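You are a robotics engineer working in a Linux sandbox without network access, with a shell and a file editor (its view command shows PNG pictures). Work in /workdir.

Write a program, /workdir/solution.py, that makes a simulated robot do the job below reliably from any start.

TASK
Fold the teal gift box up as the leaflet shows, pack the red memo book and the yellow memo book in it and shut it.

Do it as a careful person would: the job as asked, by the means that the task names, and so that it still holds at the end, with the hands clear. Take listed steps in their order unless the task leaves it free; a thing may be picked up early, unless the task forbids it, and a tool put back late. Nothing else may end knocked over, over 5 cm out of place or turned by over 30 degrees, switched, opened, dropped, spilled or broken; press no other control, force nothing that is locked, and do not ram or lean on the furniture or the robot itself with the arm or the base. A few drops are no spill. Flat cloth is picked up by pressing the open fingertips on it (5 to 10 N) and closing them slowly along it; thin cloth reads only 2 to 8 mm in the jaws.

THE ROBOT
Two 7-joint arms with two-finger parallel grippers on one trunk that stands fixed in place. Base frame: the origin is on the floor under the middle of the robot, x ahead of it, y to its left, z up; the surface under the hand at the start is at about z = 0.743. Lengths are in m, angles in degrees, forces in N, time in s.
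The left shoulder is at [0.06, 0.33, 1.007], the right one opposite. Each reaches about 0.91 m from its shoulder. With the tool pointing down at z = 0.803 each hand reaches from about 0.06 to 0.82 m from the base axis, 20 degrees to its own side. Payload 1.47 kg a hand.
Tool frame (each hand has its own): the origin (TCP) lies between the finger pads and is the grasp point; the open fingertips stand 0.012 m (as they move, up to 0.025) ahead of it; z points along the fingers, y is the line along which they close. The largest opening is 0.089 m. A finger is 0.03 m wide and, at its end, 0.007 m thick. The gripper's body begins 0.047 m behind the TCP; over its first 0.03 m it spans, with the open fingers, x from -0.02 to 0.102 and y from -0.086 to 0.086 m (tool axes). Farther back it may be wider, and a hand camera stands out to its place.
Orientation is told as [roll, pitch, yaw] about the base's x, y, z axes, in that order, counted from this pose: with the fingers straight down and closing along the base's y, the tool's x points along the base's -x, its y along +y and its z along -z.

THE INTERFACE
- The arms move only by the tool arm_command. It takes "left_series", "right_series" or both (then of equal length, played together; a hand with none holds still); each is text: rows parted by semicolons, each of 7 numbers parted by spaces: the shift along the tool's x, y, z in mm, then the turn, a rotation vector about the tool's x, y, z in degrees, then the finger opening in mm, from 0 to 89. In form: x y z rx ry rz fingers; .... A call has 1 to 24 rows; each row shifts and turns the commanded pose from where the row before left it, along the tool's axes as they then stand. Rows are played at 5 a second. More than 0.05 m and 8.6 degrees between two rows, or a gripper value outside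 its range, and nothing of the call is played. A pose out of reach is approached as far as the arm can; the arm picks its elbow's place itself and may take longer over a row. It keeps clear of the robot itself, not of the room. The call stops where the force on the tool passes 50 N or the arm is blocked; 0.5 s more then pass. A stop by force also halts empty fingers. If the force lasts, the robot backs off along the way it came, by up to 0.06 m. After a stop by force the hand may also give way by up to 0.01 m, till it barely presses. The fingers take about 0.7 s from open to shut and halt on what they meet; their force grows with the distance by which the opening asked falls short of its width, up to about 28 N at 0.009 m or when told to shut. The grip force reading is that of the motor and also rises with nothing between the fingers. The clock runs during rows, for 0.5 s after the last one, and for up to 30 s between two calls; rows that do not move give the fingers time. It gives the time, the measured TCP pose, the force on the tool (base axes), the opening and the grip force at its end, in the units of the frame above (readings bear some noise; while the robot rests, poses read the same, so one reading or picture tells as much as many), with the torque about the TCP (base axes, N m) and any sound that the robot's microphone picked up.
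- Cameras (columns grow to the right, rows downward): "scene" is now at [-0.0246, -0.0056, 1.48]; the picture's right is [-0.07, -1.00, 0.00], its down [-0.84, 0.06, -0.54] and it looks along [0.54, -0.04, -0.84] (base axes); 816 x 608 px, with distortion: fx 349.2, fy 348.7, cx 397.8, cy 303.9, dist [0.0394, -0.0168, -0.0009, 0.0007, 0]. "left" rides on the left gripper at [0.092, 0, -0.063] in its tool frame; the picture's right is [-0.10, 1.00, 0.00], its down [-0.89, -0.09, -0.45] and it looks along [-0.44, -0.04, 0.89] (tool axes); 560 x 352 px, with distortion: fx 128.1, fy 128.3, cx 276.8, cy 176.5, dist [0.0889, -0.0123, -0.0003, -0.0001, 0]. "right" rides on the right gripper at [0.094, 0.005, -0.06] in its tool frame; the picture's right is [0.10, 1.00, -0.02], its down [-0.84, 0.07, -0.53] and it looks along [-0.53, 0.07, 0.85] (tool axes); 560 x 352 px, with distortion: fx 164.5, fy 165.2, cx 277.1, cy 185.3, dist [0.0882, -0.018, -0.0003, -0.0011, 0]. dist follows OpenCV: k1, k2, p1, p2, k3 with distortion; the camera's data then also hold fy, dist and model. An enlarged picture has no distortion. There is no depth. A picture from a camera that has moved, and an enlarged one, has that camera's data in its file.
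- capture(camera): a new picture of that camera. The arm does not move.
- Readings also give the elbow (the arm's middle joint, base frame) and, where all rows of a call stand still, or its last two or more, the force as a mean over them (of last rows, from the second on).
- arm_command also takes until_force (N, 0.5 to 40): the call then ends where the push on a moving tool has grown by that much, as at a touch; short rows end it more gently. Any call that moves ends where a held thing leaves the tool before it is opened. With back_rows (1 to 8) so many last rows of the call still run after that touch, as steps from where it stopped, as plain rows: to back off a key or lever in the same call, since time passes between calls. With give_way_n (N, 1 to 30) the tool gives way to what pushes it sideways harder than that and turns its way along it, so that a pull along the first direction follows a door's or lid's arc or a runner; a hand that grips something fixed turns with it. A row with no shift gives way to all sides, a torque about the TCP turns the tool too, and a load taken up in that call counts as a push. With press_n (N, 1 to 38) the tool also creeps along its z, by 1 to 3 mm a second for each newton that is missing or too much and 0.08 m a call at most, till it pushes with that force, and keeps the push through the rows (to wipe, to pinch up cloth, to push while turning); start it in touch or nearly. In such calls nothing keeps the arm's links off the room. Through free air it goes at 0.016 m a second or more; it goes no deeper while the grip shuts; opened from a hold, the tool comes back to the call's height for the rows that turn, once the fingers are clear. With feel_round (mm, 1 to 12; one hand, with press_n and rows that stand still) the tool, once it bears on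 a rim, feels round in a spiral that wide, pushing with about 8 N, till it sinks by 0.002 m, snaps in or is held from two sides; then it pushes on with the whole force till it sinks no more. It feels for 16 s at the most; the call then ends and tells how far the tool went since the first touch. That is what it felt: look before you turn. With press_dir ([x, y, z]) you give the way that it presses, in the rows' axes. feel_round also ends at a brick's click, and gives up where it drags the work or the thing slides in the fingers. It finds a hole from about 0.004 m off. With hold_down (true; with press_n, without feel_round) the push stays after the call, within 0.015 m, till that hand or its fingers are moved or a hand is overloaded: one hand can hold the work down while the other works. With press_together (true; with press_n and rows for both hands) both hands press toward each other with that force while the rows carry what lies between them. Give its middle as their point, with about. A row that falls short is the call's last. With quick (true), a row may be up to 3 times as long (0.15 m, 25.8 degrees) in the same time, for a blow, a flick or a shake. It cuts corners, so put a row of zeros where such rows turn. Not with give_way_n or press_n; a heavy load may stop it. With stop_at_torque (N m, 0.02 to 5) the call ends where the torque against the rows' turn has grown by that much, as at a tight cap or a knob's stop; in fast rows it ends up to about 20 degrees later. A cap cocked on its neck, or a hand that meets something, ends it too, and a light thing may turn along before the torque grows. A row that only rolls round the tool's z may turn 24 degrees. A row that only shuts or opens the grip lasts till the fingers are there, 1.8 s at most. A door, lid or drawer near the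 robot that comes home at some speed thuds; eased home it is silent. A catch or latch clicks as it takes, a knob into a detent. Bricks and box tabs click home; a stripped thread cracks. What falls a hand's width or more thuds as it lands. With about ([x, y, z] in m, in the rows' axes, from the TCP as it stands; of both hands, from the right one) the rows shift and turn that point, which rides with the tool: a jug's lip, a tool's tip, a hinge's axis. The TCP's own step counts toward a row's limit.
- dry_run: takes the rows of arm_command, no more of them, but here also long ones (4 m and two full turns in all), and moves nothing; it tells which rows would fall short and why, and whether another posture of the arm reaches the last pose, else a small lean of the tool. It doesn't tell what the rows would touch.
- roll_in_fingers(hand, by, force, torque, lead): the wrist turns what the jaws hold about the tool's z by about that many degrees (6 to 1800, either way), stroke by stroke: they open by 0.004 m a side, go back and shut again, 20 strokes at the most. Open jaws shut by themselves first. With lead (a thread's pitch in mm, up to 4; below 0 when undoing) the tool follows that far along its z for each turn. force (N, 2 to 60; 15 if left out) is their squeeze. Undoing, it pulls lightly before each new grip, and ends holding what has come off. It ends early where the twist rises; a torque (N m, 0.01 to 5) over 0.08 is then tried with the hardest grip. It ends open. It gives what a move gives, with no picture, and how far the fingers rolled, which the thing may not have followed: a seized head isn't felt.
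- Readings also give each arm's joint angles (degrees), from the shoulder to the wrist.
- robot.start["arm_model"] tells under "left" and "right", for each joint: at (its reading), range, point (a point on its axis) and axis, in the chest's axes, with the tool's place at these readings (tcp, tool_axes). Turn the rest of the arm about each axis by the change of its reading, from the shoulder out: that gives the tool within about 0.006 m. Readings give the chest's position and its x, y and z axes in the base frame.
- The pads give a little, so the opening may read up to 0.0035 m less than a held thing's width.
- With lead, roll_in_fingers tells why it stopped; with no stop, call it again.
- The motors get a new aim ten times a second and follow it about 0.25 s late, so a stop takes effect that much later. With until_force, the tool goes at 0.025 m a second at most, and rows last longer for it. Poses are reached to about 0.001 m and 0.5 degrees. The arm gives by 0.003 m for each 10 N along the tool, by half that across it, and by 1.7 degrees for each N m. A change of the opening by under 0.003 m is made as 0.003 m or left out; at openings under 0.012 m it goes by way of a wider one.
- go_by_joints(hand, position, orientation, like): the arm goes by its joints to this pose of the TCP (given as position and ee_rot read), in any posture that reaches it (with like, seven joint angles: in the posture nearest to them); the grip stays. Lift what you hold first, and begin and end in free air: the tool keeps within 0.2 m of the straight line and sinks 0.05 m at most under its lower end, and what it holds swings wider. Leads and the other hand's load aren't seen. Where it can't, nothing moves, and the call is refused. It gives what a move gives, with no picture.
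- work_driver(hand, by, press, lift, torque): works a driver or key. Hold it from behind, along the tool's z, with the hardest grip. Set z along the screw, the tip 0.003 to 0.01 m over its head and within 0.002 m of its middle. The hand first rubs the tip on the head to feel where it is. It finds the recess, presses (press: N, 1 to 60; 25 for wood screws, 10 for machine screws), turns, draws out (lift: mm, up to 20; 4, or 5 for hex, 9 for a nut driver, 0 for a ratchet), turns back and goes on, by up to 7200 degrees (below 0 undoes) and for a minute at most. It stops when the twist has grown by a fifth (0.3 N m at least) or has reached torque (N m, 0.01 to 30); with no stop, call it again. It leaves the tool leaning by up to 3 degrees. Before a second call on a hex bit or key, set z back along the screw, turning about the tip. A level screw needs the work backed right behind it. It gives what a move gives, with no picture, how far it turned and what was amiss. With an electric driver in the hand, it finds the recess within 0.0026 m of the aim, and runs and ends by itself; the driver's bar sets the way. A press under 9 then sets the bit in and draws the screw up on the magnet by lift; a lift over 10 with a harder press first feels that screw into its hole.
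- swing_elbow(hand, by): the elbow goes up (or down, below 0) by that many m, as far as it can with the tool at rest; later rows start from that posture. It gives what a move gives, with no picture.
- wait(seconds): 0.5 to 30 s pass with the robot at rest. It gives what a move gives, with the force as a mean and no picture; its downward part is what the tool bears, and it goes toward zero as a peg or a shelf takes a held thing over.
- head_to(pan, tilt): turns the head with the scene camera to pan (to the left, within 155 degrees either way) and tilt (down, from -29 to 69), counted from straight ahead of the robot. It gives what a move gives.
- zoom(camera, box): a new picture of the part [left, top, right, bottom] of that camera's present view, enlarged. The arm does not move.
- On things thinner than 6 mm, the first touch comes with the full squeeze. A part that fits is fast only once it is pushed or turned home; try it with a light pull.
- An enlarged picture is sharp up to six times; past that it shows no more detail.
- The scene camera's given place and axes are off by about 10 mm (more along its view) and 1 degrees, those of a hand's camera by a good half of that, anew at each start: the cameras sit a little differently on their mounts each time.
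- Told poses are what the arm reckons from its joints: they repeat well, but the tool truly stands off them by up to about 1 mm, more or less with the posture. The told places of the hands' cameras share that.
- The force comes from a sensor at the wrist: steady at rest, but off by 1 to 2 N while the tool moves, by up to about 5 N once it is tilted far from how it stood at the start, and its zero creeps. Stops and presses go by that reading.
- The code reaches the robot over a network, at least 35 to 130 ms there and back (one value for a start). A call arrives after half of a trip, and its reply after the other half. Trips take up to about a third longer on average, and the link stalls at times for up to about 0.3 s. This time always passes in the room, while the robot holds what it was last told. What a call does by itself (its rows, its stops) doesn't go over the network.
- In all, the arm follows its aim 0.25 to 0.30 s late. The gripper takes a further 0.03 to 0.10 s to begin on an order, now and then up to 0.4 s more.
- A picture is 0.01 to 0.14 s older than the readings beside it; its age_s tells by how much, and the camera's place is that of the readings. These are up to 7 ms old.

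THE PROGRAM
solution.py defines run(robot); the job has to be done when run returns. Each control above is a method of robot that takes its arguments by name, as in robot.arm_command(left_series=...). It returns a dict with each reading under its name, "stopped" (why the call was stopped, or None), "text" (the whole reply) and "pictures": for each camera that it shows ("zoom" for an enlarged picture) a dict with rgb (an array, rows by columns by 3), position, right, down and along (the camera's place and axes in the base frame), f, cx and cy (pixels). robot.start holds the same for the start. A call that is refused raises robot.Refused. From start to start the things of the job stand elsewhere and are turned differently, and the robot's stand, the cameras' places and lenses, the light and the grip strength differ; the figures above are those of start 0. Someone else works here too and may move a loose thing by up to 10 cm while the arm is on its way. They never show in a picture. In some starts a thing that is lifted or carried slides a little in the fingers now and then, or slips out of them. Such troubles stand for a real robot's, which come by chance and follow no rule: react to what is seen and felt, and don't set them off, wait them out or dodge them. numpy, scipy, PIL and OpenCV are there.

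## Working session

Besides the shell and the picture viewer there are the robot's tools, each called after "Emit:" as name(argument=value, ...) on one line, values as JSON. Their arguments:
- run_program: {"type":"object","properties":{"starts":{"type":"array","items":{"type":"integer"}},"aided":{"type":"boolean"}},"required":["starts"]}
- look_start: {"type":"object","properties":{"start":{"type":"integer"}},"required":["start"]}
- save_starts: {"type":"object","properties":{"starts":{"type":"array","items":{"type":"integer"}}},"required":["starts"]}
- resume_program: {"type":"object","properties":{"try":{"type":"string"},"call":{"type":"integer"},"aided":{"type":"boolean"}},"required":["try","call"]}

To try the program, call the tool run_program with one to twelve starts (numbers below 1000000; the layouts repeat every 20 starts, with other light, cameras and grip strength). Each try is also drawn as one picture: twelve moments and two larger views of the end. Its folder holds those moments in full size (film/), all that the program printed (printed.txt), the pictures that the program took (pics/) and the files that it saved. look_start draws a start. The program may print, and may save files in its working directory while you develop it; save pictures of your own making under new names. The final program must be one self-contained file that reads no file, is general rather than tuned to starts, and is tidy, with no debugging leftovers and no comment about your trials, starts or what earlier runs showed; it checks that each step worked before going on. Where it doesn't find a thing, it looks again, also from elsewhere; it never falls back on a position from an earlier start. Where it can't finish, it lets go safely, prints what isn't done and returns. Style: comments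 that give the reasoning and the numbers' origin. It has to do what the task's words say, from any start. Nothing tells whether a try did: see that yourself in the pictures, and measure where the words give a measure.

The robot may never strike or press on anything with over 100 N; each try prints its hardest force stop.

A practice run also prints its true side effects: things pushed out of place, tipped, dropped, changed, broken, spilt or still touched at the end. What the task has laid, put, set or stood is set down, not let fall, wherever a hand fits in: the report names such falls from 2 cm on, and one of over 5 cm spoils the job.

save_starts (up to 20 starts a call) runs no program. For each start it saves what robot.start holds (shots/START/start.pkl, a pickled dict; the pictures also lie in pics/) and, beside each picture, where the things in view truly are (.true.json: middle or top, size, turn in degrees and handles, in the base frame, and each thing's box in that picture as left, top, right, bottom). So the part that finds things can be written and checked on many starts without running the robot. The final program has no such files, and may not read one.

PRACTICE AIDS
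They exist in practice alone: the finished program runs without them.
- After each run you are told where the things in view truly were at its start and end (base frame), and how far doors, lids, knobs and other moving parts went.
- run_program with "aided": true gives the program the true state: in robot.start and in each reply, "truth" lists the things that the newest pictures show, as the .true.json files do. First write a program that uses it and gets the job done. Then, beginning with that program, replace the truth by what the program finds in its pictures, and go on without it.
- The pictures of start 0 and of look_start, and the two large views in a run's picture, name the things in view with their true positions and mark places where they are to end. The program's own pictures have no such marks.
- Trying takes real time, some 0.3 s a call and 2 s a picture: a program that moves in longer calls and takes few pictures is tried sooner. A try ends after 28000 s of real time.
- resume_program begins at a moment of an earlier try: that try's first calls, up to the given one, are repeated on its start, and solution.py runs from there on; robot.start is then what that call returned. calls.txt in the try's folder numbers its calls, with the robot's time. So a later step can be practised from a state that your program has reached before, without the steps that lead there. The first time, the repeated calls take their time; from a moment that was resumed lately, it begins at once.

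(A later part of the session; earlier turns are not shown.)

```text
truly, parts that move: teal gift box right lid wing turns from 90 (shut) to 0 (open) degrees: 0 at the start, 0 to 172 on the way, 102.4 at the end; teal gift box right back ear turns from 90 (shut) to 0 (open) degrees: 0 at the start, -0.8 to 135.9 on the way, 89.5 at the end; teal gift box right inner wall turns from 90 (shut) to 0 (open) degrees: 0 at the start, -1.2 to 96.8 on the way, 89.6 at the end; teal gift box front wall turns from 90 (shut) to 0 (open) degrees: 0 at the start, -58 to 146.3 on the way, 89.4 at the end; teal gift box right wall top turns from 90 (shut) to 0 (open) degrees: 0 at the start, -1.2 to 103.7 on the way, 90.4 at the end; teal gift box back wall turns from 90 (shut) to 0 (open) degrees: -0 at the start, -0.6 to 142.2 on the way, 89.1 at the end; teal gift box right outer wall turns from 90 (shut) to 0 (open) degrees: -0 at the start, -2.1 to 91 on the way, 89.6 at the end; teal gift box right front ear turns from 90 (shut) to 0 (open) degrees: -0 at the start, -10.8 to 145.1 on the way, 89.5 at the end

start 107: the program ran to its end; ended at 692 s after 265 calls; force stops 0; side effects: none; picture: runs/075_start107/film.png
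truly, at the start (base frame, m): teal gift box middle [0.333, 0.116, 0.738], turned -68.0 degrees; red memo book middle [0.459, -0.314, 0.754], turned 124.0 degrees; teal gift box inside top [0.337, 0.117, 0.739], turned -68.0 degrees; yellow memo book middle [0.483, -0.194, 0.754], turned 145.0 degrees; teal gift box right lid wing middle [0.52, 0.089, 0.738], turned to 0.0 degrees (shut 90.0, open 0.0); teal gift box lid middle [0.484, 0.175, 0.738], turned to -0.0 degrees (shut 90.0, open 0.0); teal gift box right back ear middle [0.445, 0.05, 0.738], turned to 0.0 degrees (shut 90.0, open 0.0); teal gift box back wall middle [0.409, 0.146, 0.738], turned to -0.0 degrees (shut 90.0, open 0.0); teal gift box tuck flap middle [0.557, 0.204, 0.738], turned to -0.0 degrees (shut 90.0, open 0.0); teal gift box left lid wing middle [0.451, 0.263, 0.738], turned to 0.0 degrees (shut 90.0, open 0.0); teal gift box right outer wall middle [0.373, 0.014, 0.738], turned to -0.0 degrees (shut 90.0, open 0.0); teal gift box left back ear middle [0.37, 0.24, 0.738], turned to 0.0 degrees (shut 90.0, open 0.0); teal gift box right wall top middle [0.384, -0.015, 0.738], turned to 0.0 degrees (shut 90.0, open 0.0); teal gift box right inner wall middle [0.395, -0.043, 0.738], turned to 0.0 degrees (shut 90.0, open 0.0); stock board middle [0.479, -0.255, 0.741], turned -17.0 degrees; gift box leaflet middle [0.783, 0.125, 0.87], turned -88.0 degrees
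truly, at the end (base frame, m): teal gift box middle [0.388, 0.109, 0.738], turned -93.0 degrees; red memo book middle [0.392, 0.108, 0.747], turned -94.0 degrees; teal gift box inside top [0.392, 0.109, 0.739], turned -93.0 degrees; yellow memo book middle [0.391, 0.108, 0.764], turned -94.0 degrees; stock board middle [0.479, -0.255, 0.741], turned -17.0 degrees; teal gift box right wall top middle [0.383, 0.03, 0.795], turned to 92.6 degrees (shut 90.0, open 0.0); teal gift box right outer wall middle [0.383, 0.028, 0.767], turned to 89.6 degrees (shut 90.0, open 0.0); teal gift box right inner wall middle [0.383, 0.033, 0.767], turned to 87.4 degrees (shut 90.0, open 0.0); teal gift box right back ear middle [0.413, 0.029, 0.764], turned to 89.5 degrees (shut 90.0, open 0.0); teal gift box right front ear middle [0.353, 0.032, 0.765], turned to 89.5 degrees (shut 90.0, open 0.0); teal gift box left wall top middle [0.392, 0.188, 0.795], turned to 94.5 degrees (shut 90.0, open 0.0); teal gift box right lid wing middle [0.383, 0.041, 0.772], turned to 102.5 degrees (shut 90.0, open 0.0); teal gift box left outer wall middle [0.392, 0.19, 0.767], turned to 89.6 degrees (shut 90.0, open 0.0); teal gift box left front ear middle [0.362, 0.189, 0.765], turned to 89.5 degrees (shut 90.0, open 0.0); teal gift box left inner wall middle [0.392, 0.185, 0.767], turned to 85.3 degrees (shut 90.0, open 0.0); teal gift box left lid wing middle [0.391, 0.179, 0.772], turned to 96.5 degrees (shut 90.0, open 0.0)
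truly, parts that move: teal gift box right lid wing turns from 90 (shut) to 0 (open) degrees: 0 at the start, 0 to 172 on the way, 102.5 at the end; teal gift box lid turns from 90 (shut) to 0 (open) degrees: -0 at the start, -8.4 to 91.5 on the way, 91.5 at the end; teal gift box right back ear turns from 90 (shut) to 0 (open) degrees: 0 at the start, -0.9 to 137.6 on the way, 89.5 at the end; teal gift box back wall turns from 90 (shut) to 0 (open) degrees: -0 at the start, -0 to 142.4 on the way, 90.5 at the end; teal gift box tuck flap turns from 90 (shut) to 0 (open) degrees: -0 at the start, -0 to 114 on the way, 88 at the end; teal gift box left lid wing turns from 90 (shut) to 0 (open) degrees: 0 at the start, -2.7 to 162.6 on the way, 96.5 at the end; teal gift box right outer wall turns from 90 (shut) to 0 (open) degrees: -0 at the start, -2.1 to 90.5 on the way, 89.6 at the end; teal gift box left back ear turns from 90 (shut) to 0 (open) degrees: 0 at the start, 0 to 138.3 on the way, 89.5 at the end

start 109: the program ran to its end; ended at 697 s after 275 calls; force stops 0; side effects: none; picture: runs/075_start109/film.png
truly, at the start (base frame, m): teal gift box middle [0.334, 0.043, 0.747], turned -64.0 degrees; red memo book middle [0.399, -0.222, 0.765], turned 66.0 degrees; teal gift box inside top [0.337, 0.045, 0.748], turned -64.0 degrees; yellow memo book middle [0.489, -0.316, 0.764], turned -19.0 degrees; teal gift box back wall middle [0.407, 0.08, 0.747], turned to -0.1 degrees (shut 90.0, open 0.0); teal gift box lid middle [0.48, 0.115, 0.747], turned to 0.0 degrees (shut 90.0, open 0.0); teal gift box right lid wing middle [0.523, 0.032, 0.747], turned to -0.0 degrees (shut 90.0, open 0.0); teal gift box right back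 ear middle [0.451, -0.013, 0.747], turned to -0.0 degrees (shut 90.0, open 0.0); teal gift box tuck flap middle [0.549, 0.149, 0.747], turned to 0.0 degrees (shut 90.0, open 0.0); teal gift box right outer wall middle [0.382, -0.055, 0.747], turned to 0.0 degrees (shut 90.0, open 0.0); teal gift box left lid wing middle [0.44, 0.2, 0.747], turned to 0.0 degrees (shut 90.0, open 0.0); teal gift box left back ear middle [0.361, 0.17, 0.747], turned to -0.0 degrees (shut 90.0, open 0.0); teal gift box right wall top middle [0.396, -0.083, 0.747], turned to -0.0 degrees (shut 90.0, open 0.0); teal gift box right inner wall middle [0.409, -0.11, 0.747], turned to -0.0 degrees (shut 90.0, open 0.0); teal gift box left outer wall middle [0.285, 0.142, 0.747], turned to -0.0 degrees (shut 90.0, open 0.0); teal gift box front wall middle [0.26, 0.007, 0.747], turned to 0.0 degrees (shut 90.0, open 0.0)
truly, at the end (base frame, m): teal gift box middle [0.394, 0.109, 0.747], turned -93.0 degrees; red memo book middle [0.395, 0.108, 0.756], turned 87.0 degrees; teal gift box inside top [0.398, 0.108, 0.748], turned -93.0 degrees; yellow memo book middle [0.398, 0.107, 0.771], turned 87.0 degrees; stock board middle [0.429, -0.273, 0.751], turned -136.0 degrees; teal gift box right wall top middle [0.39, 0.03, 0.804], turned to 92.2 degrees (shut 90.0, open 0.0); teal gift box right outer wall middle [0.39, 0.028, 0.776], turned to 89.6 degrees (shut 90.0, open 0.0); teal gift box right inner wall middle [0.39, 0.032, 0.776], turned to 87.8 degrees (shut 90.0, open 0.0); teal gift box right front ear middle [0.36, 0.031, 0.774], turned to 89.5 degrees (shut 90.0, open 0.0); teal gift box right back ear middle [0.42, 0.029, 0.774], turned to 89.5 degrees (shut 90.0, open 0.0);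 teal gift box right lid wing middle [0.39, 0.041, 0.781], turned to 102.4 degrees (shut 90.0, open 0.0); teal gift box left wall top middle [0.397, 0.187, 0.804], turned to 89.3 degrees (shut 90.0, open 0.0); teal gift box left outer wall middle [0.397, 0.189, 0.776], turned to 89.5 degrees (shut 90.0, open 0.0); teal gift box left front ear middle [0.367, 0.188, 0.774], turned to 89.5 degrees (shut 90.0, open 0.0); teal gift box left inner wall middle [0.397, 0.184, 0.776], turned to 90.0 degrees (shut 90.0, open 0.0); teal gift box left lid wing middle [0.396, 0.179, 0.781], turned to 96.6 degrees (shut 90.0, open 0.0)
truly, parts that move: teal gift box back wall turns from 90 (shut) to 0 (open) degrees: -0.1 at the start, -0.1 to 142.3 on the way, 91 at the end; teal gift box lid turns from 90 (shut) to 0 (open) degrees: 0 at the start, -8.7 to 91.5 on the way, 91.5 at the end; teal gift box right lid wing turns from 90 (shut) to 0 (open) degrees: -0 at the start, -0 to 172 on the way, 102.4 at the end; teal gift box right back ear turns from 90 (shut) to 0 (open) degrees: -0 at the start, -0.9 to 135.9 on the way, 89.5 at the end; teal gift box tuck flap turns from 90 (shut) to 0 (open) degrees: 0 at the start, 0 to 114 on the way, 88 at the end; teal gift box right outer wall turns from 90 (shut) to 0 (open) degrees: 0 at the start, -2.9 to 90.5 on the way, 89.6 at the end; teal gift box left lid wing turns from 90 (shut) to 0 (open) degrees: 0 at the start, -1.1 to 162.9 on the way, 96.6 at the end; teal gift box left back ear turns from 90 (shut) to 0 (open) degrees: -0 at the start, -0 to 137.5 on the way, 89.4 at the end

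start 105: the program ran to its end; ended at 80 s after 64 calls; force stops 0; side effects: none; picture: runs/075_start105/film.png
truly, at the start (base frame, m): teal gift box middle [0.396, 0.057, 0.746], turned -112.0 degrees; red memo book middle [0.535, -0.161, 0.763], turned 20.0 degrees; teal gift box inside top [0.4, 0.056, 0.747], turned -112.0 degrees; yellow memo book middle [0.489, -0.253, 0.762], turned 35.0 degrees; teal gift box left outer wall middle [0.437, 0.159, 0.746], turned to -0.0 degrees (shut 90.0, open 0.0); teal gift box left wall top middle [0.448, 0.188, 0.746], turned to 0.0 degrees (shut 90.0, open 0.0); teal gift box left inner wall middle [0.46, 0.216, 0.746], turned to 0.0 degrees (shut 90.0, open 0.0); teal gift box left back ear middle [0.508, 0.122, 0.746], turned to -0.0 degrees (shut 90.0, open 0.0); teal gift box left front ear middle [0.359, 0.182, 0.746], turned to 0.0 degrees (shut 90.0, open 0.0); teal gift box back wall middle [0.472, 0.027, 0.746], turned to -0.0 degrees (shut 90.0, open 0.0); teal gift box front wall middle [0.32, 0.088, 0.746], turned to 0.0 degrees (shut 90.0, open 0.0); stock board middle [0.52, -0.193, 0.75], turned -29.0 degrees; teal gift box left lid wing middle [0.583, 0.083, 0.746], turned to -0.0 degrees (shut 90.0, open 0.0); teal gift box right inner wall middle [0.332, -0.101, 0.746], turned to 0.0 degrees (shut 90.0, open 0.0); teal gift box right back ear middle [0.432, -0.067, 0.746], turned to -0.0 degrees (shut 90.0, open 0.0); teal gift box right wall top middle [0.343, -0.073, 0.746], turned to 0.0 degrees (shut 90.0, open 0.0)
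truly, at the end (base frame, m): teal gift box middle [0.396, 0.057, 0.746], turned -112.0 degrees; red memo book middle [0.535, -0.161, 0.763], turned 20.0 degrees; teal gift box inside top [0.4, 0.056, 0.747], turned -112.0 degrees; yellow memo book middle [0.489, -0.253, 0.762], turned 35.0 degrees; teal gift box left wall top middle [0.448, 0.188, 0.746], turned to 0.0 degrees (shut 90.0, open 0.0); teal gift box left inner wall middle [0.46, 0.216, 0.746], turned to 0.0 degrees (shut 90.0, open 0.0); teal gift box left front ear middle [0.359, 0.182, 0.746], turned to 0.0 degrees (shut 90.0, open 0.0); teal gift box left outer wall middle [0.437, 0.159, 0.746], turned to -0.0 degrees (shut 90.0, open 0.0); teal gift box right back ear middle [0.432, -0.067, 0.746], turned to -0.0 degrees (shut 90.0, open 0.0); teal gift box right inner wall middle [0.332, -0.101, 0.746], turned to 0.0 degrees (shut 90.0, open 0.0); teal gift box right wall top middle [0.343, -0.073, 0.746], turned to 0.0 degrees (shut 90.0, open 0.0); teal gift box right outer wall middle [0.355, -0.044, 0.746], turned to -0.0 degrees (shut 90.0, open 0.0); teal gift box right lid wing middle [0.513, -0.091, 0.746], turned to -0.1 degrees (shut 90.0, open 0.0); stock board middle [0.52, -0.193, 0.75], turned -29.0 degrees; teal gift box left back ear middle [0.508, 0.122, 0.746], turned to -0.0 degrees (shut 90.0, open 0.0); teal gift box front wall middle [0.32, 0.088, 0.746], turned to 0.0 degrees (shut 90.0, open 0.0)
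truly, parts that move: teal gift box left outer wall turns from 90 (shut) to 0 (open) degrees: -0 at the start, -0 to -0 on the way, -0 at the end; teal gift box left wall top turns from 90 (shut) to 0 (open) degrees: 0 at the start, 0 to 0 on the way, 0 at the end; teal gift box left inner wall turns from 90 (shut) to 0 (open) degrees: 0 at the start, 0 to 0 on the way, 0 at the end; teal gift box left back ear turns from 90 (shut) to 0 (open) degrees: -0 at the start, -0 to -0 on the way, -0 at the end; teal gift box left front ear turns from 90 (shut) to 0 (open) degrees: 0 at the start, 0 to 0 on the way, 0 at the end; teal gift box back wall turns from 90 (shut) to 0 (open) degrees: -0 at the start, -0 to -0 on the way, -0 at the end; teal gift box front wall turns from 90 (shut) to 0 (open) degrees: 0 at the start, 0 to 0 on the way, 0 at the end; teal gift box left lid wing turns from 90 (shut) to 0 (open) degrees: -0 at the start, -0 to -0 on the way, -0 at the end
Stopped because the cameras disagree about the box. Not done: survey, lay out, raise front, crease back, crease front, fold ear, raise side, roll side, pack, fold wing, fold tuck, shut.

start 118: the program ran to its end; ended at 883 s after 354 calls; force stops 0; side effects: none; picture: runs/075_start118/film.png
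truly, at the start (base frame, m): teal gift box middle [0.591, 0.187, 0.736], turned -63.0 degrees; red memo book middle [0.595, -0.119, 0.751], turned -10.0 degrees; teal gift box inside top [0.595, 0.189, 0.737], turned -63.0 degrees; yellow memo book middle [0.667, -0.193, 0.751], turned 130.0 degrees; teal gift box left front ear middle [0.473, 0.242, 0.736], turned to -0.0 degrees (shut 90.0, open 0.0); teal gift box front wall middle [0.518, 0.15, 0.736], turned to 0.0 degrees (shut 90.0, open 0.0); teal gift box left outer wall middle [0.542, 0.285, 0.736], turned to -0.0 degrees (shut 90.0, open 0.0); teal gift box left wall top middle [0.528, 0.312, 0.736], turned to 0.0 degrees (shut 90.0, open 0.0); teal gift box left inner wall middle [0.514, 0.339, 0.736], turned to 0.0 degrees (shut 90.0, open 0.0); teal gift box right front ear middle [0.566, 0.06, 0.736], turned to -0.0 degrees (shut 90.0, open 0.0); teal gift box left back ear middle [0.617, 0.314, 0.736], turned to 0.0 degrees (shut 90.0, open 0.0); teal gift box right outer wall middle [0.641, 0.09, 0.736], turned to -0.0 degrees (shut 90.0, open 0.0); teal gift box back wall middle [0.664, 0.224, 0.736], turned to -0.0 degrees (shut 90.0, open 0.0); teal gift box right wall top middle [0.655, 0.062, 0.736], turned to 0.0 degrees (shut 90.0, open 0.0); teal gift box right inner wall middle [0.668, 0.035, 0.736], turned to 0.0 degrees (shut 90.0, open 0.0); teal gift box right back ear middle [0.709, 0.133, 0.736], turned to 0.0 degrees (shut 90.0, open 0.0)
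truly, at the end (base frame, m): teal gift box middle [0.525, 0.146, 0.736], turned -93.0 degrees; red memo book middle [0.529, 0.146, 0.744], turned 87.0 degrees; teal gift box inside top [0.529, 0.146, 0.737], turned -93.0 degrees; yellow memo book middle [0.528, 0.147, 0.76], turned -93.0 degrees; stock board middle [0.627, -0.158, 0.739], turned 46.0 degrees; teal gift box right wall top middle [0.521, 0.068, 0.793], turned to 90.6 degrees (shut 90.0, open 0.0); teal gift box right outer wall middle [0.521, 0.065, 0.764], turned to 89.6 degrees (shut 90.0, open 0.0); teal gift box right front ear middle [0.491, 0.069, 0.763], turned to 89.5 degrees (shut 90.0, open 0.0); teal gift box right inner wall middle [0.521, 0.07, 0.765], turned to 89.4 degrees (shut 90.0, open 0.0); teal gift box right back ear middle [0.551, 0.066, 0.762], turned to 89.5 degrees (shut 90.0, open 0.0); teal gift box right lid wing middle [0.521, 0.078, 0.77], turned to 102.4 degrees (shut 90.0, open 0.0); teal gift box left wall top middle [0.529, 0.225, 0.793], turned to 88.0 degrees (shut 90.0, open 0.0); teal gift box left outer wall middle [0.53, 0.227, 0.764], turned to 89.5 degrees (shut 90.0, open 0.0); teal gift box left front ear middle [0.499, 0.226, 0.763], turned to 89.5 degrees (shut 90.0, open 0.0); teal gift box left inner wall middle [0.529, 0.222, 0.765], turned to 91.3 degrees (shut 90.0, open 0.0); teal gift box left back ear middle [0.559, 0.223, 0.762], turned to 89.5 degrees (shut 90.0, open 0.0)
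truly, parts that move: teal gift box left front ear turns from 90 (shut) to 0 (open) degrees: -0 at the start, -11.5 to 143.7 on the way, 89.5 at the end; teal gift box front wall turns from 90 (shut) to 0 (open) degrees: 0 at the start, -58.5 to 146.6 on the way, 89.4 at the end; teal gift box left outer wall turns from 90 (shut) to 0 (open) degrees: -0 at the start, -1.7 to 93.2 on the way, 89.5 at the end; teal gift box left wall top turns from 90 (shut) to 0 (open) degrees: 0 at the start, -0.4 to 88.9 on the way, 88 at the end; teal gift box left inner wall turns from 90 (shut) to 0 (open) degrees: 0 at the start, 0 to 104 on the way, 91.3 at the end; teal gift box right front ear turns from 90 (shut) to 0 (open) degrees: -0 at the start, -11.5 to 144.9 on the way, 89.5 at the end; teal gift box left back ear turns from 90 (shut) to 0 (open) degrees: 0 at the start, 0 to 138.9 on the way, 89.5 at the end; teal gift box right outer wall turns from 90 (shut) to 0 (open) degrees: -0 at the start, -2 to 92.1 on the way, 89.6 at the end

start 100: the program ran to its end; ended at 734 s after 288 calls; force stops 1, the hardest at 50 N; side effects: none; picture: runs/075_start100/film.png
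truly, at the start (base frame, m): teal gift box middle [0.419, 0.203, 0.744], turned -116.0 degrees; red memo book middle [0.577, -0.137, 0.761], turned 35.0 degrees; teal gift box inside top [0.422, 0.202, 0.745], turned -116.0 degrees; yellow memo book middle [0.475, -0.228, 0.761], turned 73.0 degrees; stock board middle [0.521, -0.196, 0.748], turned 133.0 degrees; teal gift box front wall middle [0.345, 0.239, 0.744], turned to 0.0 degrees (shut 90.0, open 0.0); teal gift box left outer wall middle [0.467, 0.302, 0.744], turned to -0.0 degrees (shut 90.0, open 0.0); teal gift box back wall middle [0.493, 0.168, 0.744], turned to -0.0 degrees (shut 90.0, open 0.0); teal gift box left front ear middle [0.391, 0.33, 0.744], turned to -0.0 degrees (shut 90.0, open 0.0); teal gift box right lid wing middle [0.526, 0.047, 0.744], turned to 0.0 degrees (shut 90.0, open 0.0); teal gift box right outer wall middle [0.371, 0.105, 0.744], turned to -0.0 degrees (shut 90.0, open 0.0); teal gift box right front ear middle [0.302, 0.147, 0.744], turned to -0.0 degrees (shut 90.0, open 0.0); teal gift box left wall top middle [0.48, 0.33, 0.744], turned to 0.0 degrees (shut 90.0, open 0.0); teal gift box left back ear middle [0.535, 0.26, 0.744], turned to 0.0 degrees (shut 90.0, open 0.0); teal gift box right back ear middle [0.446, 0.077, 0.744], turned to 0.0 degrees (shut 90.0, open 0.0); teal gift box right wall top middle [0.357, 0.077, 0.744], turned to 0.0 degrees (shut 90.0, open 0.0)
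truly, at the end (base frame, m): teal gift box middle [0.421, 0.109, 0.744], turned -88.0 degrees; red memo book middle [0.423, 0.109, 0.754], turned 92.0 degrees; teal gift box inside top [0.425, 0.109, 0.745], turned -88.0 degrees; yellow memo book middle [0.423, 0.109, 0.77], turned 92.0 degrees; stock board middle [0.521, -0.196, 0.748], turned 133.0 degrees; teal gift box right wall top middle [0.425, 0.03, 0.801], turned to 91.5 degrees (shut 90.0, open 0.0); teal gift box right outer wall middle [0.425, 0.028, 0.773], turned to 89.6 degrees (shut 90.0, open 0.0); teal gift box right inner wall middle [0.425, 0.033, 0.773], turned to 88.5 degrees (shut 90.0, open 0.0); teal gift box right front ear middle [0.394, 0.029, 0.772], turned to 89.5 degrees (shut 90.0, open 0.0); teal gift box right back ear middle [0.454, 0.032, 0.771], turned to 89.5 degrees (shut 90.0, open 0.0); teal gift box left wall top middle [0.418, 0.188, 0.801], turned to 94.4 degrees (shut 90.0, open 0.0); teal gift box right lid wing middle [0.424, 0.041, 0.779], turned to 102.4 degrees (shut 90.0, open 0.0); teal gift box left outer wall middle [0.418, 0.19, 0.773], turned to 89.5 degrees (shut 90.0, open 0.0); teal gift box left front ear middle [0.388, 0.186, 0.772], turned to 89.5 degrees (shut 90.0, open 0.0); teal gift box left inner wall middle [0.418, 0.185, 0.773], turned to 84.9 degrees (shut 90.0, open 0.0); teal gift box left back ear middle [0.448, 0.189, 0.771], turned to 89.5 degrees (shut 90.0, open 0.0)
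truly, parts that move: teal gift box front wall turns from 90 (shut) to 0 (open) degrees: 0 at the start, -58.8 to 146.5 on the way, 89.4 at the end; teal gift box left outer wall turns from 90 (shut) to 0 (open) degrees: -0 at the start, -1.9 to 93.4 on the way, 89.5 at the end; teal gift box back wall turns from 90 (shut) to 0 (open) degrees: -0 at the start, -0 to 142.2 on the way, 90.8 at the end; teal gift box left front ear turns from 90 (shut) to 0 (open) degrees: -0 at the start, -11.3 to 141.4 on the way, 89.5 at the end; teal gift box right lid wing turns from 90 (shut) to 0 (open) degrees: 0 at the start, 0 to 172 on the way, 102.4 at the end; teal gift box right outer wall turns from 90 (shut) to 0 (open) degrees: -0 at the start, -2.1 to 91.3 on the way, 89.6 at the end; teal gift box right front ear turns from 90 (shut) to 0 (open) degrees: -0 at the start, -11.3 to 145.1 on the way, 89.5 at the end; teal gift box left wall top turns from 90 (shut) to 0 (open) degrees: 0 at the start, -0.4 to 95.4 on the way, 94.4 at the end

start 101: the program ran to its end; ended at 712 s after 270 calls; force stops 0; side effects: none; picture: runs/075_start101/film.png
truly, at the start (base frame, m): teal gift box middle [0.309, 0.206, 0.748], turned -83.0 degrees; red memo book middle [0.508, -0.054, 0.763], turned -58.0 degrees; teal gift box inside top [0.313, 0.206, 0.749], turned -83.0 degrees; yellow memo book middle [0.513, -0.189, 0.763], turned 14.0 degrees; teal gift box left lid wing middle [0.461, 0.318, 0.748], turned to 0.0 degrees (shut 90.0, open 0.0); teal gift box left back ear middle [0.376, 0.316, 0.748], turned to 0.0 degrees (shut 90.0, open 0.0); teal gift box lid middle [0.47, 0.225, 0.748], turned to -0.0 degrees (shut 90.0, open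 0.0); teal gift box back wall middle [0.39, 0.216, 0.748], turned to -0.0 degrees (shut 90.0, open 0.0); teal gift box tuck flap middle [0.547, 0.234, 0.748], turned to -0.0 degrees (shut 90.0, open 0.0); teal gift box left outer wall middle [0.296, 0.315, 0.748], turned to -0.0 degrees (shut 90.0, open 0.0); teal gift box left wall top middle [0.292, 0.345, 0.748], turned to 0.0 degrees (shut 90.0, open 0.0); teal gift box left inner wall middle [0.288, 0.375, 0.748], turned to 0.0 degrees (shut 90.0, open 0.0); teal gift box right lid wing middle [0.483, 0.132, 0.748], turned to 0.0 degrees (shut 90.0, open 0.0); teal gift box right back ear middle [0.4, 0.114, 0.748], turned to 0.0 degrees (shut 90.0, open 0.0); stock board middle [0.498, -0.135, 0.751], turned 0.0 degrees; teal gift box left front ear middle [0.217, 0.298, 0.748], turned to -0.0 degrees (shut 90.0, open 0.0)
truly, at the end (base frame, m): teal gift box middle [0.379, 0.197, 0.748], turned -86.0 degrees; red memo book middle [0.382, 0.196, 0.756], turned 94.0 degrees; teal gift box inside top [0.383, 0.197, 0.749], turned -86.0 degrees; yellow memo book middle [0.38, 0.196, 0.772], turned 94.0 degrees; stock board middle [0.498, -0.135, 0.751], turned 0.0 degrees; teal gift box right wall top middle [0.385, 0.118, 0.805], turned to 92.0 degrees (shut 90.0, open 0.0); teal gift box right outer wall middle [0.385, 0.116, 0.776], turned to 89.6 degrees (shut 90.0, open 0.0); teal gift box right inner wall middle [0.384, 0.121, 0.777], turned to 87.9 degrees (shut 90.0, open 0.0); teal gift box right front ear middle [0.354, 0.116, 0.775], turned to 89.5 degrees (shut 90.0, open 0.0); teal gift box right back ear middle [0.414, 0.121, 0.774], turned to 89.5 degrees (shut 90.0, open 0.0); teal gift box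 right lid wing middle [0.383, 0.129, 0.782], turned to 102.5 degrees (shut 90.0, open 0.0); teal gift box left wall top middle [0.373, 0.275, 0.805], turned to 89.3 degrees (shut 90.0, open 0.0); teal gift box left outer wall middle [0.372, 0.277, 0.776], turned to 89.5 degrees (shut 90.0, open 0.0); teal gift box left front ear middle [0.342, 0.273, 0.775], turned to 89.5 degrees (shut 90.0, open 0.0); teal gift box left inner wall middle [0.373, 0.272, 0.777], turned to 90.0 degrees (shut 90.0, open 0.0); teal gift box left lid wing middle [0.373, 0.266, 0.782], turned to 96.8 degrees (shut 90.0, open 0.0)
truly, parts that move: teal gift box left lid wing turns from 90 (shut) to 0 (open) degrees: 0 at the start, -2.5 to 163.5 on the way, 96.8 at the end; teal gift box left back ear turns from 90 (shut) to 0 (open) degrees: 0 at the start, -0.1 to 141.2 on the way, 89.4 at the end; teal gift box lid turns from 90 (shut) to 0 (open) degrees: -0 at the start, -8.3 to 91.5 on the way, 91.5 at the end; teal gift box back wall turns from 90 (shut) to 0 (open) degrees: -0 at the start, -0 to 142 on the way, 90.1 at the end; teal gift box tuck flap turns from 90 (shut) to 0 (open) degrees: -0 at the start, -0 to 114 on the way, 88 at the end; teal gift box left outer wall turns from 90 (shut) to 0 (open) degrees: -0 at the start, -1.6 to 95.2 on the way, 89.5 at the end; teal gift box left wall top turns from 90 (shut) to 0 (open) degrees: 0 at the start, -0.5 to 100.6 on the way, 89.3 at the end; teal gift box left inner wall turns from 90 (shut) to 0 (open) degrees: 0 at the start, 0 to 98.7 on the way, 90 at the end

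start 102: the program ran to its end; ended at 694 s after 268 calls; force stops 0; side effects: none; picture: runs/075_start102/film.png
truly, at the start (base frame, m): teal gift box middle [0.392, 0.168, 0.75], turned -69.0 degrees; red memo book middle [0.506, -0.087, 0.766], turned 103.0 degrees; teal gift box inside top [0.396, 0.169, 0.751], turned -69.0 degrees; yellow memo book middle [0.635, -0.146, 0.766], turned 3.0 degrees; stock board middle [0.572, -0.124, 0.754], turned 63.0 degrees; teal gift box left back ear middle [0.432, 0.292, 0.75], turned to 0.0 degrees (shut 90.0, open 0.0); teal gift box right inner wall middle [0.452, 0.008, 0.75], turned to 0.0 degrees (shut 90.0, open 0.0); teal gift box left outer wall middle [0.354, 0.27, 0.75], turned to -0.0 degrees (shut 90.0, open 0.0); teal gift box back wall middle [0.469, 0.197, 0.75], turned to -0.0 degrees (shut 90.0, open 0.0); teal gift box left wall top middle [0.343, 0.299, 0.75], turned to 0.0 degrees (shut 90.0, open 0.0); teal gift box right wall top middle [0.442, 0.037, 0.75], turned to 0.0 degrees (shut 90.0, open 0.0); teal gift box left lid wing middle [0.513, 0.314, 0.75], turned to 0.0 degrees (shut 90.0, open 0.0); teal gift box left inner wall middle [0.332, 0.328, 0.75], turned to 0.0 degrees (shut 90.0, open 0.0); teal gift box lid middle [0.545, 0.225, 0.75], turned to -0.0 degrees (shut 90.0, open 0.0); teal gift box right outer wall middle [0.431, 0.065, 0.75], turned to -0.0 degrees (shut 90.0, open 0.0); teal gift box left front ear middle [0.281, 0.235, 0.75], turned to -0.0 degrees (shut 90.0, open 0.0)
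truly, at the end (base frame, m): teal gift box middle [0.418, 0.179, 0.75], turned -90.0 degrees; red memo book middle [0.421, 0.179, 0.76], turned -89.0 degrees; teal gift box inside top [0.422, 0.179, 0.751], turned -90.0 degrees; yellow memo book middle [0.419, 0.179, 0.776], turned 90.0 degrees; teal gift box right wall top middle [0.419, 0.1, 0.807], turned to 91.5 degrees (shut 90.0, open 0.0); stock board middle [0.572, -0.124, 0.754], turned 63.0 degrees; teal gift box right outer wall middle [0.419, 0.098, 0.779], turned to 89.6 degrees (shut 90.0, open 0.0); teal gift box right inner wall middle [0.419, 0.103, 0.779], turned to 88.5 degrees (shut 90.0, open 0.0); teal gift box right front ear middle [0.389, 0.1, 0.777], turned to 89.5 degrees (shut 90.0, open 0.0); teal gift box right back ear middle [0.449, 0.101, 0.777], turned to 89.5 degrees (shut 90.0, open 0.0); teal gift box right lid wing middle [0.419, 0.111, 0.784], turned to 102.4 degrees (shut 90.0, open 0.0); teal gift box left wall top middle [0.418, 0.258, 0.807], turned to 88.1 degrees (shut 90.0, open 0.0); teal gift box left outer wall middle [0.418, 0.26, 0.779], turned to 89.5 degrees (shut 90.0, open 0.0); teal gift box left front ear middle [0.387, 0.257, 0.777], turned to 89.5 degrees (shut 90.0, open 0.0); teal gift box left inner wall middle [0.418, 0.255, 0.779], turned to 91.2 degrees (shut 90.0, open 0.0); teal gift box left lid wing middle [0.418, 0.249, 0.784], turned to 95.9 degrees (shut 90.0, open 0.0)
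truly, parts that move: teal gift box left back ear turns from 90 (shut) to 0 (open) degrees: 0 at the start, 0 to 136.6 on the way, 89.4 at the end; teal gift box right inner wall turns from 90 (shut) to 0 (open) degrees: 0 at the start, -1.5 to 96.2 on the way, 88.5 at the end; teal gift box left outer wall turns from 90 (shut) to 0 (open) degrees: -0 at the start, -1.9 to 94.8 on the way, 89.5 at the end; teal gift box back wall turns from 90 (shut) to 0 (open) degrees: -0 at the start, -0 to 142.2 on the way, 89.8 at the end; teal gift box left wall top turns from 90 (shut) to 0 (open) degrees: 0 at the start, -0.4 to 88.9 on the way, 88.1 at the end; teal gift box right wall top turns from 90 (shut) to 0 (open) degrees: 0 at the start, -1.4 to 103.6 on the way, 91.5 at the end; teal gift box left lid wing turns from 90 (shut) to 0 (open) degrees: 0 at the start, -2.2 to 162.2 on the way, 95.9 at the end; teal gift box left inner wall turns from 90 (shut) to 0 (open) degrees: 0 at the start, 0 to 101.7 on the way, 91.2 at the end

start 103: the program ran to its end; ended at 683 s after 267 calls; force stops 0; side effects: none; picture: runs/075_start103/film.png
truly, at the start (base frame, m): teal gift box middle [0.475, 0.161, 0.732], turned -106.0 degrees; red memo book middle [0.613, -0.11, 0.747], turned -164.0 degrees; teal gift box inside top [0.479, 0.16, 0.733], turned -106.0 degrees; yellow memo book middle [0.483, -0.144, 0.747], turned -7.0 degrees; teal gift box left outer wall middle [0.505, 0.266, 0.732], turned to -0.0 degrees (shut 90.0, open 0.0); teal gift box left front ear middle [0.426, 0.281, 0.732], turned to -0.0 degrees (shut 90.0, open 0.0); teal gift box left wall top middle [0.514, 0.295, 0.732], turned to 0.0 degrees (shut 90.0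, open 0.0); teal gift box left inner wall middle [0.522, 0.325, 0.732], turned to 0.0 degrees (shut 90.0, open 0.0); teal gift box front wall middle [0.396, 0.183, 0.732], turned to 0.0 degrees (shut 90.0, open 0.0); teal gift box left back ear middle [0.58, 0.236, 0.732], turned to 0.0 degrees (shut 90.0, open 0.0); teal gift box back wall middle [0.554, 0.138, 0.732], turned to -0.0 degrees (shut 90.0, open 0.0); teal gift box right front ear middle [0.369, 0.085, 0.732], turned to -0.0 degrees (shut 90.0, open 0.0); teal gift box left lid wing middle [0.659, 0.205, 0.732], turned to 0.0 degrees (shut 90.0, open 0.0); teal gift box right outer wall middle [0.444, 0.055, 0.732], turned to -0.0 degrees (shut 90.0, open 0.0); teal gift box lid middle [0.631, 0.115, 0.732], turned to -0.0 degrees (shut 90.0, open 0.0); teal gift box right back ear middle [0.524, 0.04, 0.732], turned to 0.0 degrees (shut 90.0, open 0.0)
truly, at the end (base frame, m): teal gift box middle [0.43, 0.127, 0.732], turned -94.0 degrees; red memo book middle [0.433, 0.127, 0.741], turned -93.0 degrees; teal gift box inside top [0.434, 0.127, 0.733], turned -94.0 degrees; yellow memo book middle [0.432, 0.127, 0.756], turned 87.0 degrees; teal gift box right wall top middle [0.425, 0.049, 0.789], turned to 91.4 degrees (shut 90.0, open 0.0); stock board middle [0.543, -0.136, 0.735], turned -71.0 degrees; teal gift box right outer wall middle [0.425, 0.046, 0.761], turned to 89.6 degrees (shut 90.0, open 0.0); teal gift box right front ear middle [0.394, 0.051, 0.759], turned to 89.5 degrees (shut 90.0, open 0.0); teal gift box right inner wall middle [0.425, 0.051, 0.761], turned to 88.6 degrees (shut 90.0, open 0.0); teal gift box right back ear middle [0.454, 0.047, 0.759], turned to 89.5 degrees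 (shut 90.0, open 0.0); teal gift box right lid wing middle [0.425, 0.059, 0.766], turned to 102.4 degrees (shut 90.0, open 0.0); teal gift box left wall top middle [0.435, 0.206, 0.789], turned to 92.0 degrees (shut 90.0, open 0.0); teal gift box left outer wall middle [0.435, 0.208, 0.761], turned to 89.5 degrees (shut 90.0, open 0.0); teal gift box left front ear middle [0.404, 0.208, 0.759], turned to 89.5 degrees (shut 90.0, open 0.0); teal gift box left inner wall middle [0.435, 0.203, 0.761], turned to 87.3 degrees (shut 90.0, open 0.0); teal gift box left back ear middle [0.464, 0.204, 0.759], turned to 89.5 degrees (shut 90.0, open 0.0)
truly, parts that move: teal gift box left outer wall turns from 90 (shut) to 0 (open) degrees: -0 at the start, -2.1 to 93 on the way, 89.5 at the end; teal gift box left front ear turns from 90 (shut) to 0 (open) degrees: -0 at the start, -11 to 141.3 on the way, 89.5 at the end; teal gift box left wall top turns from 90 (shut) to 0 (open) degrees: 0 at the start, -0.4 to 93.2 on the way, 92 at the end; teal gift box left inner wall turns from 90 (shut) to 0 (open) degrees: 0 at the start, 0 to 101 on the way, 87.3 at the end; teal gift box front wall turns from 90 (shut) to 0 (open) degrees: 0 at the start, -56 to 146 on the way, 89.4 at the end; teal gift box left back ear turns from 90 (shut) to 0 (open) degrees: 0 at the start, 0 to 136.7 on the way, 89.5 at the end; teal gift box back wall turns from 90 (shut) to 0 (open) degrees: -0 at the start, -0 to 142.3 on the way, 90.2 at the end; teal gift box right front ear turns from 90 (shut) to 0 (open) degrees: -0 at the start, -11.9 to 145.8 on the way, 89.5 at the end

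start 106: the program ran to its end; ended at 679 s after 266 calls; force stops 0; side effects: none; picture: runs/075_start106/film.png
truly, at the start (base frame, m): teal gift box middle [0.433, 0.198, 0.747], turned -86.0 degrees; red memo book middle [0.479, -0.238, 0.763], turned 101.0 degrees; teal gift box inside top [0.437, 0.199, 0.748], turned -86.0 degrees; yellow memo book middle [0.382, -0.175, 0.763], turned -91.0 degrees; stock board middle [0.427, -0.209, 0.751], turned -126.0 degrees; teal gift box right inner wall middle [0.444, 0.028, 0.747], turned to 0.0 degrees (shut 90.0, open 0.0); teal gift box right wall top middle [0.442, 0.059, 0.747], turned to 0.0 degrees (shut 90.0, open 0.0); teal gift box right outer wall middle [0.44, 0.089, 0.747], turned to -0.0 degrees (shut 90.0, open 0.0); teal gift box front wall middle [0.351, 0.193, 0.747], turned to 0.0 degrees (shut 90.0, open 0.0); teal gift box back wall middle [0.515, 0.204, 0.747], turned to -0.0 degrees (shut 90.0, open 0.0); teal gift box right front ear middle [0.359, 0.092, 0.747], turned to -0.0 degrees (shut 90.0, open 0.0); teal gift box right back ear middle [0.52, 0.102, 0.747], turned to 0.0 degrees (shut 90.0, open 0.0); teal gift box left outer wall middle [0.426, 0.308, 0.747], turned to -0.0 degrees (shut 90.0, open 0.0); teal gift box left front ear middle [0.346, 0.295, 0.747], turned to -0.0 degrees (shut 90.0, open 0.0); teal gift box left back ear middle [0.506, 0.305, 0.747], turned to 0.0 degrees (shut 90.0, open 0.0); teal gift box left wall top middle [0.423, 0.338, 0.747], turned to 0.0 degrees (shut 90.0, open 0.0)
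truly, at the end (base frame, m): teal gift box middle [0.427, 0.107, 0.747], turned -89.0 degrees; red memo book middle [0.429, 0.107, 0.756], turned -89.0 degrees; teal gift box inside top [0.431, 0.107, 0.748], turned -89.0 degrees; yellow memo book middle [0.429, 0.108, 0.772], turned -89.0 degrees; stock board middle [0.427, -0.209, 0.751], turned -126.0 degrees; teal gift box right wall top middle [0.428, 0.028, 0.804], turned to 92.3 degrees (shut 90.0, open 0.0); teal gift box right outer wall middle [0.428, 0.026, 0.776], turned to 89.6 degrees (shut 90.0, open 0.0); teal gift box right front ear middle [0.398, 0.028, 0.775], turned to 89.5 degrees (shut 90.0, open 0.0); teal gift box right inner wall middle [0.428, 0.031, 0.776], turned to 87.7 degrees (shut 90.0, open 0.0); teal gift box right back ear middle [0.458, 0.029, 0.774], turned to 89.5 degrees (shut 90.0, open 0.0); teal gift box right lid wing middle [0.428, 0.039, 0.782], turned to 102.4 degrees (shut 90.0, open 0.0); teal gift box left wall top middle [0.426, 0.186, 0.804], turned to 88.6 degrees (shut 90.0, open 0.0); teal gift box left outer wall middle [0.426, 0.188, 0.776], turned to 89.5 degrees (shut 90.0, open 0.0); teal gift box left front ear middle [0.396, 0.185, 0.775], turned to 89.5 degrees (shut 90.0, open 0.0); teal gift box left inner wall middle [0.426, 0.183, 0.777], turned to 90.7 degrees (shut 90.0, open 0.0); teal gift box left back ear middle [0.456, 0.186, 0.774], turned to 89.5 degrees (shut 90.0, open 0.0)
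truly, parts that move: teal gift box right inner wall turns from 90 (shut) to 0 (open) degrees: 0 at the start, -1.4 to 95.9 on the way, 87.7 at the end; teal gift box right wall top turns from 90 (shut) to 0 (open) degrees: 0 at the start, -1.4 to 103.8 on the way, 92.3 at the end; teal gift box right outer wall turns from 90 (shut) to 0 (open) degrees: -0 at the start, -4.2 to 90.6 on the way, 89.6 at the end; teal gift box front wall turns from 90 (shut) to 0 (open) degrees: 0 at the start, -58 to 146.8 on the way, 89.4 at the end; teal gift box back wall turns from 90 (shut) to 0 (open) degrees: -0 at the start, -0 to 142.1 on the way, 90 at the end; teal gift box right front ear turns from 90 (shut) to 0 (open) degrees: -0 at the start, -11.9 to 142.9 on the way, 89.5 at the end; teal gift box right back ear turns from 90 (shut) to 0 (open) degrees: 0 at the start, -1 to 137.3 on the way, 89.5 at the end; teal gift box left outer wall turns from 90 (shut) to 0 (open) degrees: -0 at the start, -2.1 to 93.5 on the way, 89.5 at the end
```

```bash
cd /workdir && cp -r src src_bak075 && ls runs/075_start105 runs/075_start105/pics | head -60; sed -n 1,22p runs/075_start105/calls.txt | cut -c1-200; cat tv.py
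```

```text
runs/075_start105:
calls.txt
film
film.png
pics
printed.txt
solution.py

runs/075_start105/pics:
000_left.json
000_left.png
000_right.json
000_right.png
000_scene.json
000_scene.png
003_zoom.json
003_zoom.png
004_zoom.json
004_zoom.png
006_zoom.json
006_zoom.png
008_zoom.json
008_zoom.png
009_zoom.json
009_zoom.png
012_zoom.json
012_zoom.png
013_zoom.json
013_zoom.png
015_zoom.json
015_zoom.png
016_zoom.json
016_zoom.png
023_zoom.json
023_zoom.png
024_zoom.json
024_zoom.png
025_zoom.json
025_zoom.png
027_zoom.json
027_zoom.png
028_zoom.json
028_zoom.png
031_zoom.json
031_zoom.png
032_zoom.json
032_zoom.png
034_zoom.json
034_zoom.png
035_zoom.json
035_zoom.png
042_zoom.json
042_zoom.png
043_zoom.json
043_zoom.png
044_zoom.json
044_zoom.png
046_zoom.json
046_zoom.png
047_zoom.json
1 2.6 s go_by_joints
2 4.8 s go_by_joints
3 4.8 s zoom
4 5.5 s zoom
5 5.5 s zoom
6 9.6 s arm_command
7 9.6 s zoom
8 9.7 s zoom
9 12.3 s arm_command
10 12.4 s zoom
11 12.4 s zoom
12 15.9 s arm_command
13 15.9 s zoom
14 16.0 s zoom
15 17.8 s arm_command
16 18.6 s arm_command
17 22.3 s go_by_joints
18 26.4 s go_by_joints
19 26.4 s zoom
20 27.0 s zoom
21 27.1 s zoom
22 30.3 s arm_command
import pickle,json,glob,time,sys
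exec(''.join(open('/workdir/src/'+f).read() for f in ('a_geom.py','b_box.py','c_arms.py','d_eyes.py')))
np.set_printoptions(precision=1,suppress=True,linewidth=200)
def blank(**k):
    s={n:0. for n in PANELS if n!='floor'}; s.update({key:0. for c in ('scene','left','right') for key in mount(c)}); s.update(k); return s
def shot(s):
    c=dict(pickle.load(open(f'/workdir/shots/{s}/start.pkl','rb'))['pictures']['scene'])
    K=np.array([[c['f'],0,c['cx']],[0,c['fy'],c['cy']],[0,0,1]]); N=K.copy(); N[1,1]=c['f']
    c['rgb']=cv2.undistort(c['rgb'],K,np.array(c['dist']),None,N)
    return View('scene',c),{t['name']:t for f in glob.glob(f'/workdir/shots/{s}/pics/*.true.json') for t in json.load(open(f))['things']}
def draw(state,view,reach=2,k=1):
    im=cv2.resize(np.ascontiguousarray((view.rgb*(1-.4*view.hidden[...,None]*[1,1,0]))[...,::-1]).astype('u1'),None,fx=k,fy=k); o=Outline(state,view,reach)
    for p,s,f in zip(o.pixels,o.shown,o.found):
        if s: cv2.circle(im,tuple(np.rint(((p+.5)*k-.5)*8).astype(int).tolist()),12,(0,255,255) if f else (0,0,255),-1,cv2.LINE_AA,3)
    return im
def sheet(ims,cols,w,name='m'):
    h=max(int(w*i.shape[0]/i.shape[1]) for i in ims); M=np.zeros((-(-len(ims)//cols)*h,cols*w,3),'u1')
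    for i,im in enumerate(ims):
        im=cv2.resize(im,(w,int(w*im.shape[0]/im.shape[1])),interpolation=cv2.INTER_AREA); M[i//cols*h:i//cols*h+im.shape[0],i%cols*w:i%cols*w+w]=im
    cv2.imwrite(f'/workdir/pics/{name}.png',M)
exec(open('/workdir/src/d_look.py').read())
AB={'front':'F','back':'B','lid':'LID','tuck':'TK'}
for n in ('left','right'):
    for a,c in (('front ear','FE'),('back ear','BE'),('outer','O'),('ridge','T'),('inner','I'),('wing','W')): AB[f'{n} {a}']=n[0].upper()+c
def load(run):
    d=sorted(glob.glob('/workdir/runs/'+run+'*'))[0]; V=pickle.load(open(d+'/log.pkl','rb'))['views']
    fs=sorted(glob.glob(d+'/pics/*zoom.png'),key=lambda f:int(f.split('/')[-1].split('_')[0]))[-len(V):]
    for v,f in zip(V,fs): v['file']=f
    return V
def mk(m):
    T=m['told']; v=View(m['camera'],dict(rgb=cv2.imread(m['file'])[:,:,::-1],right=T[:3,0],down=T[:3,1],along=T[:3,2],position=T[:3,3]/1000,f=m['f'],cx=m['centre'][0],cy=m['centre'][1]))
    v.hidden=cv2.imdecode(m['hidden'],0).astype('f4'); return v
```

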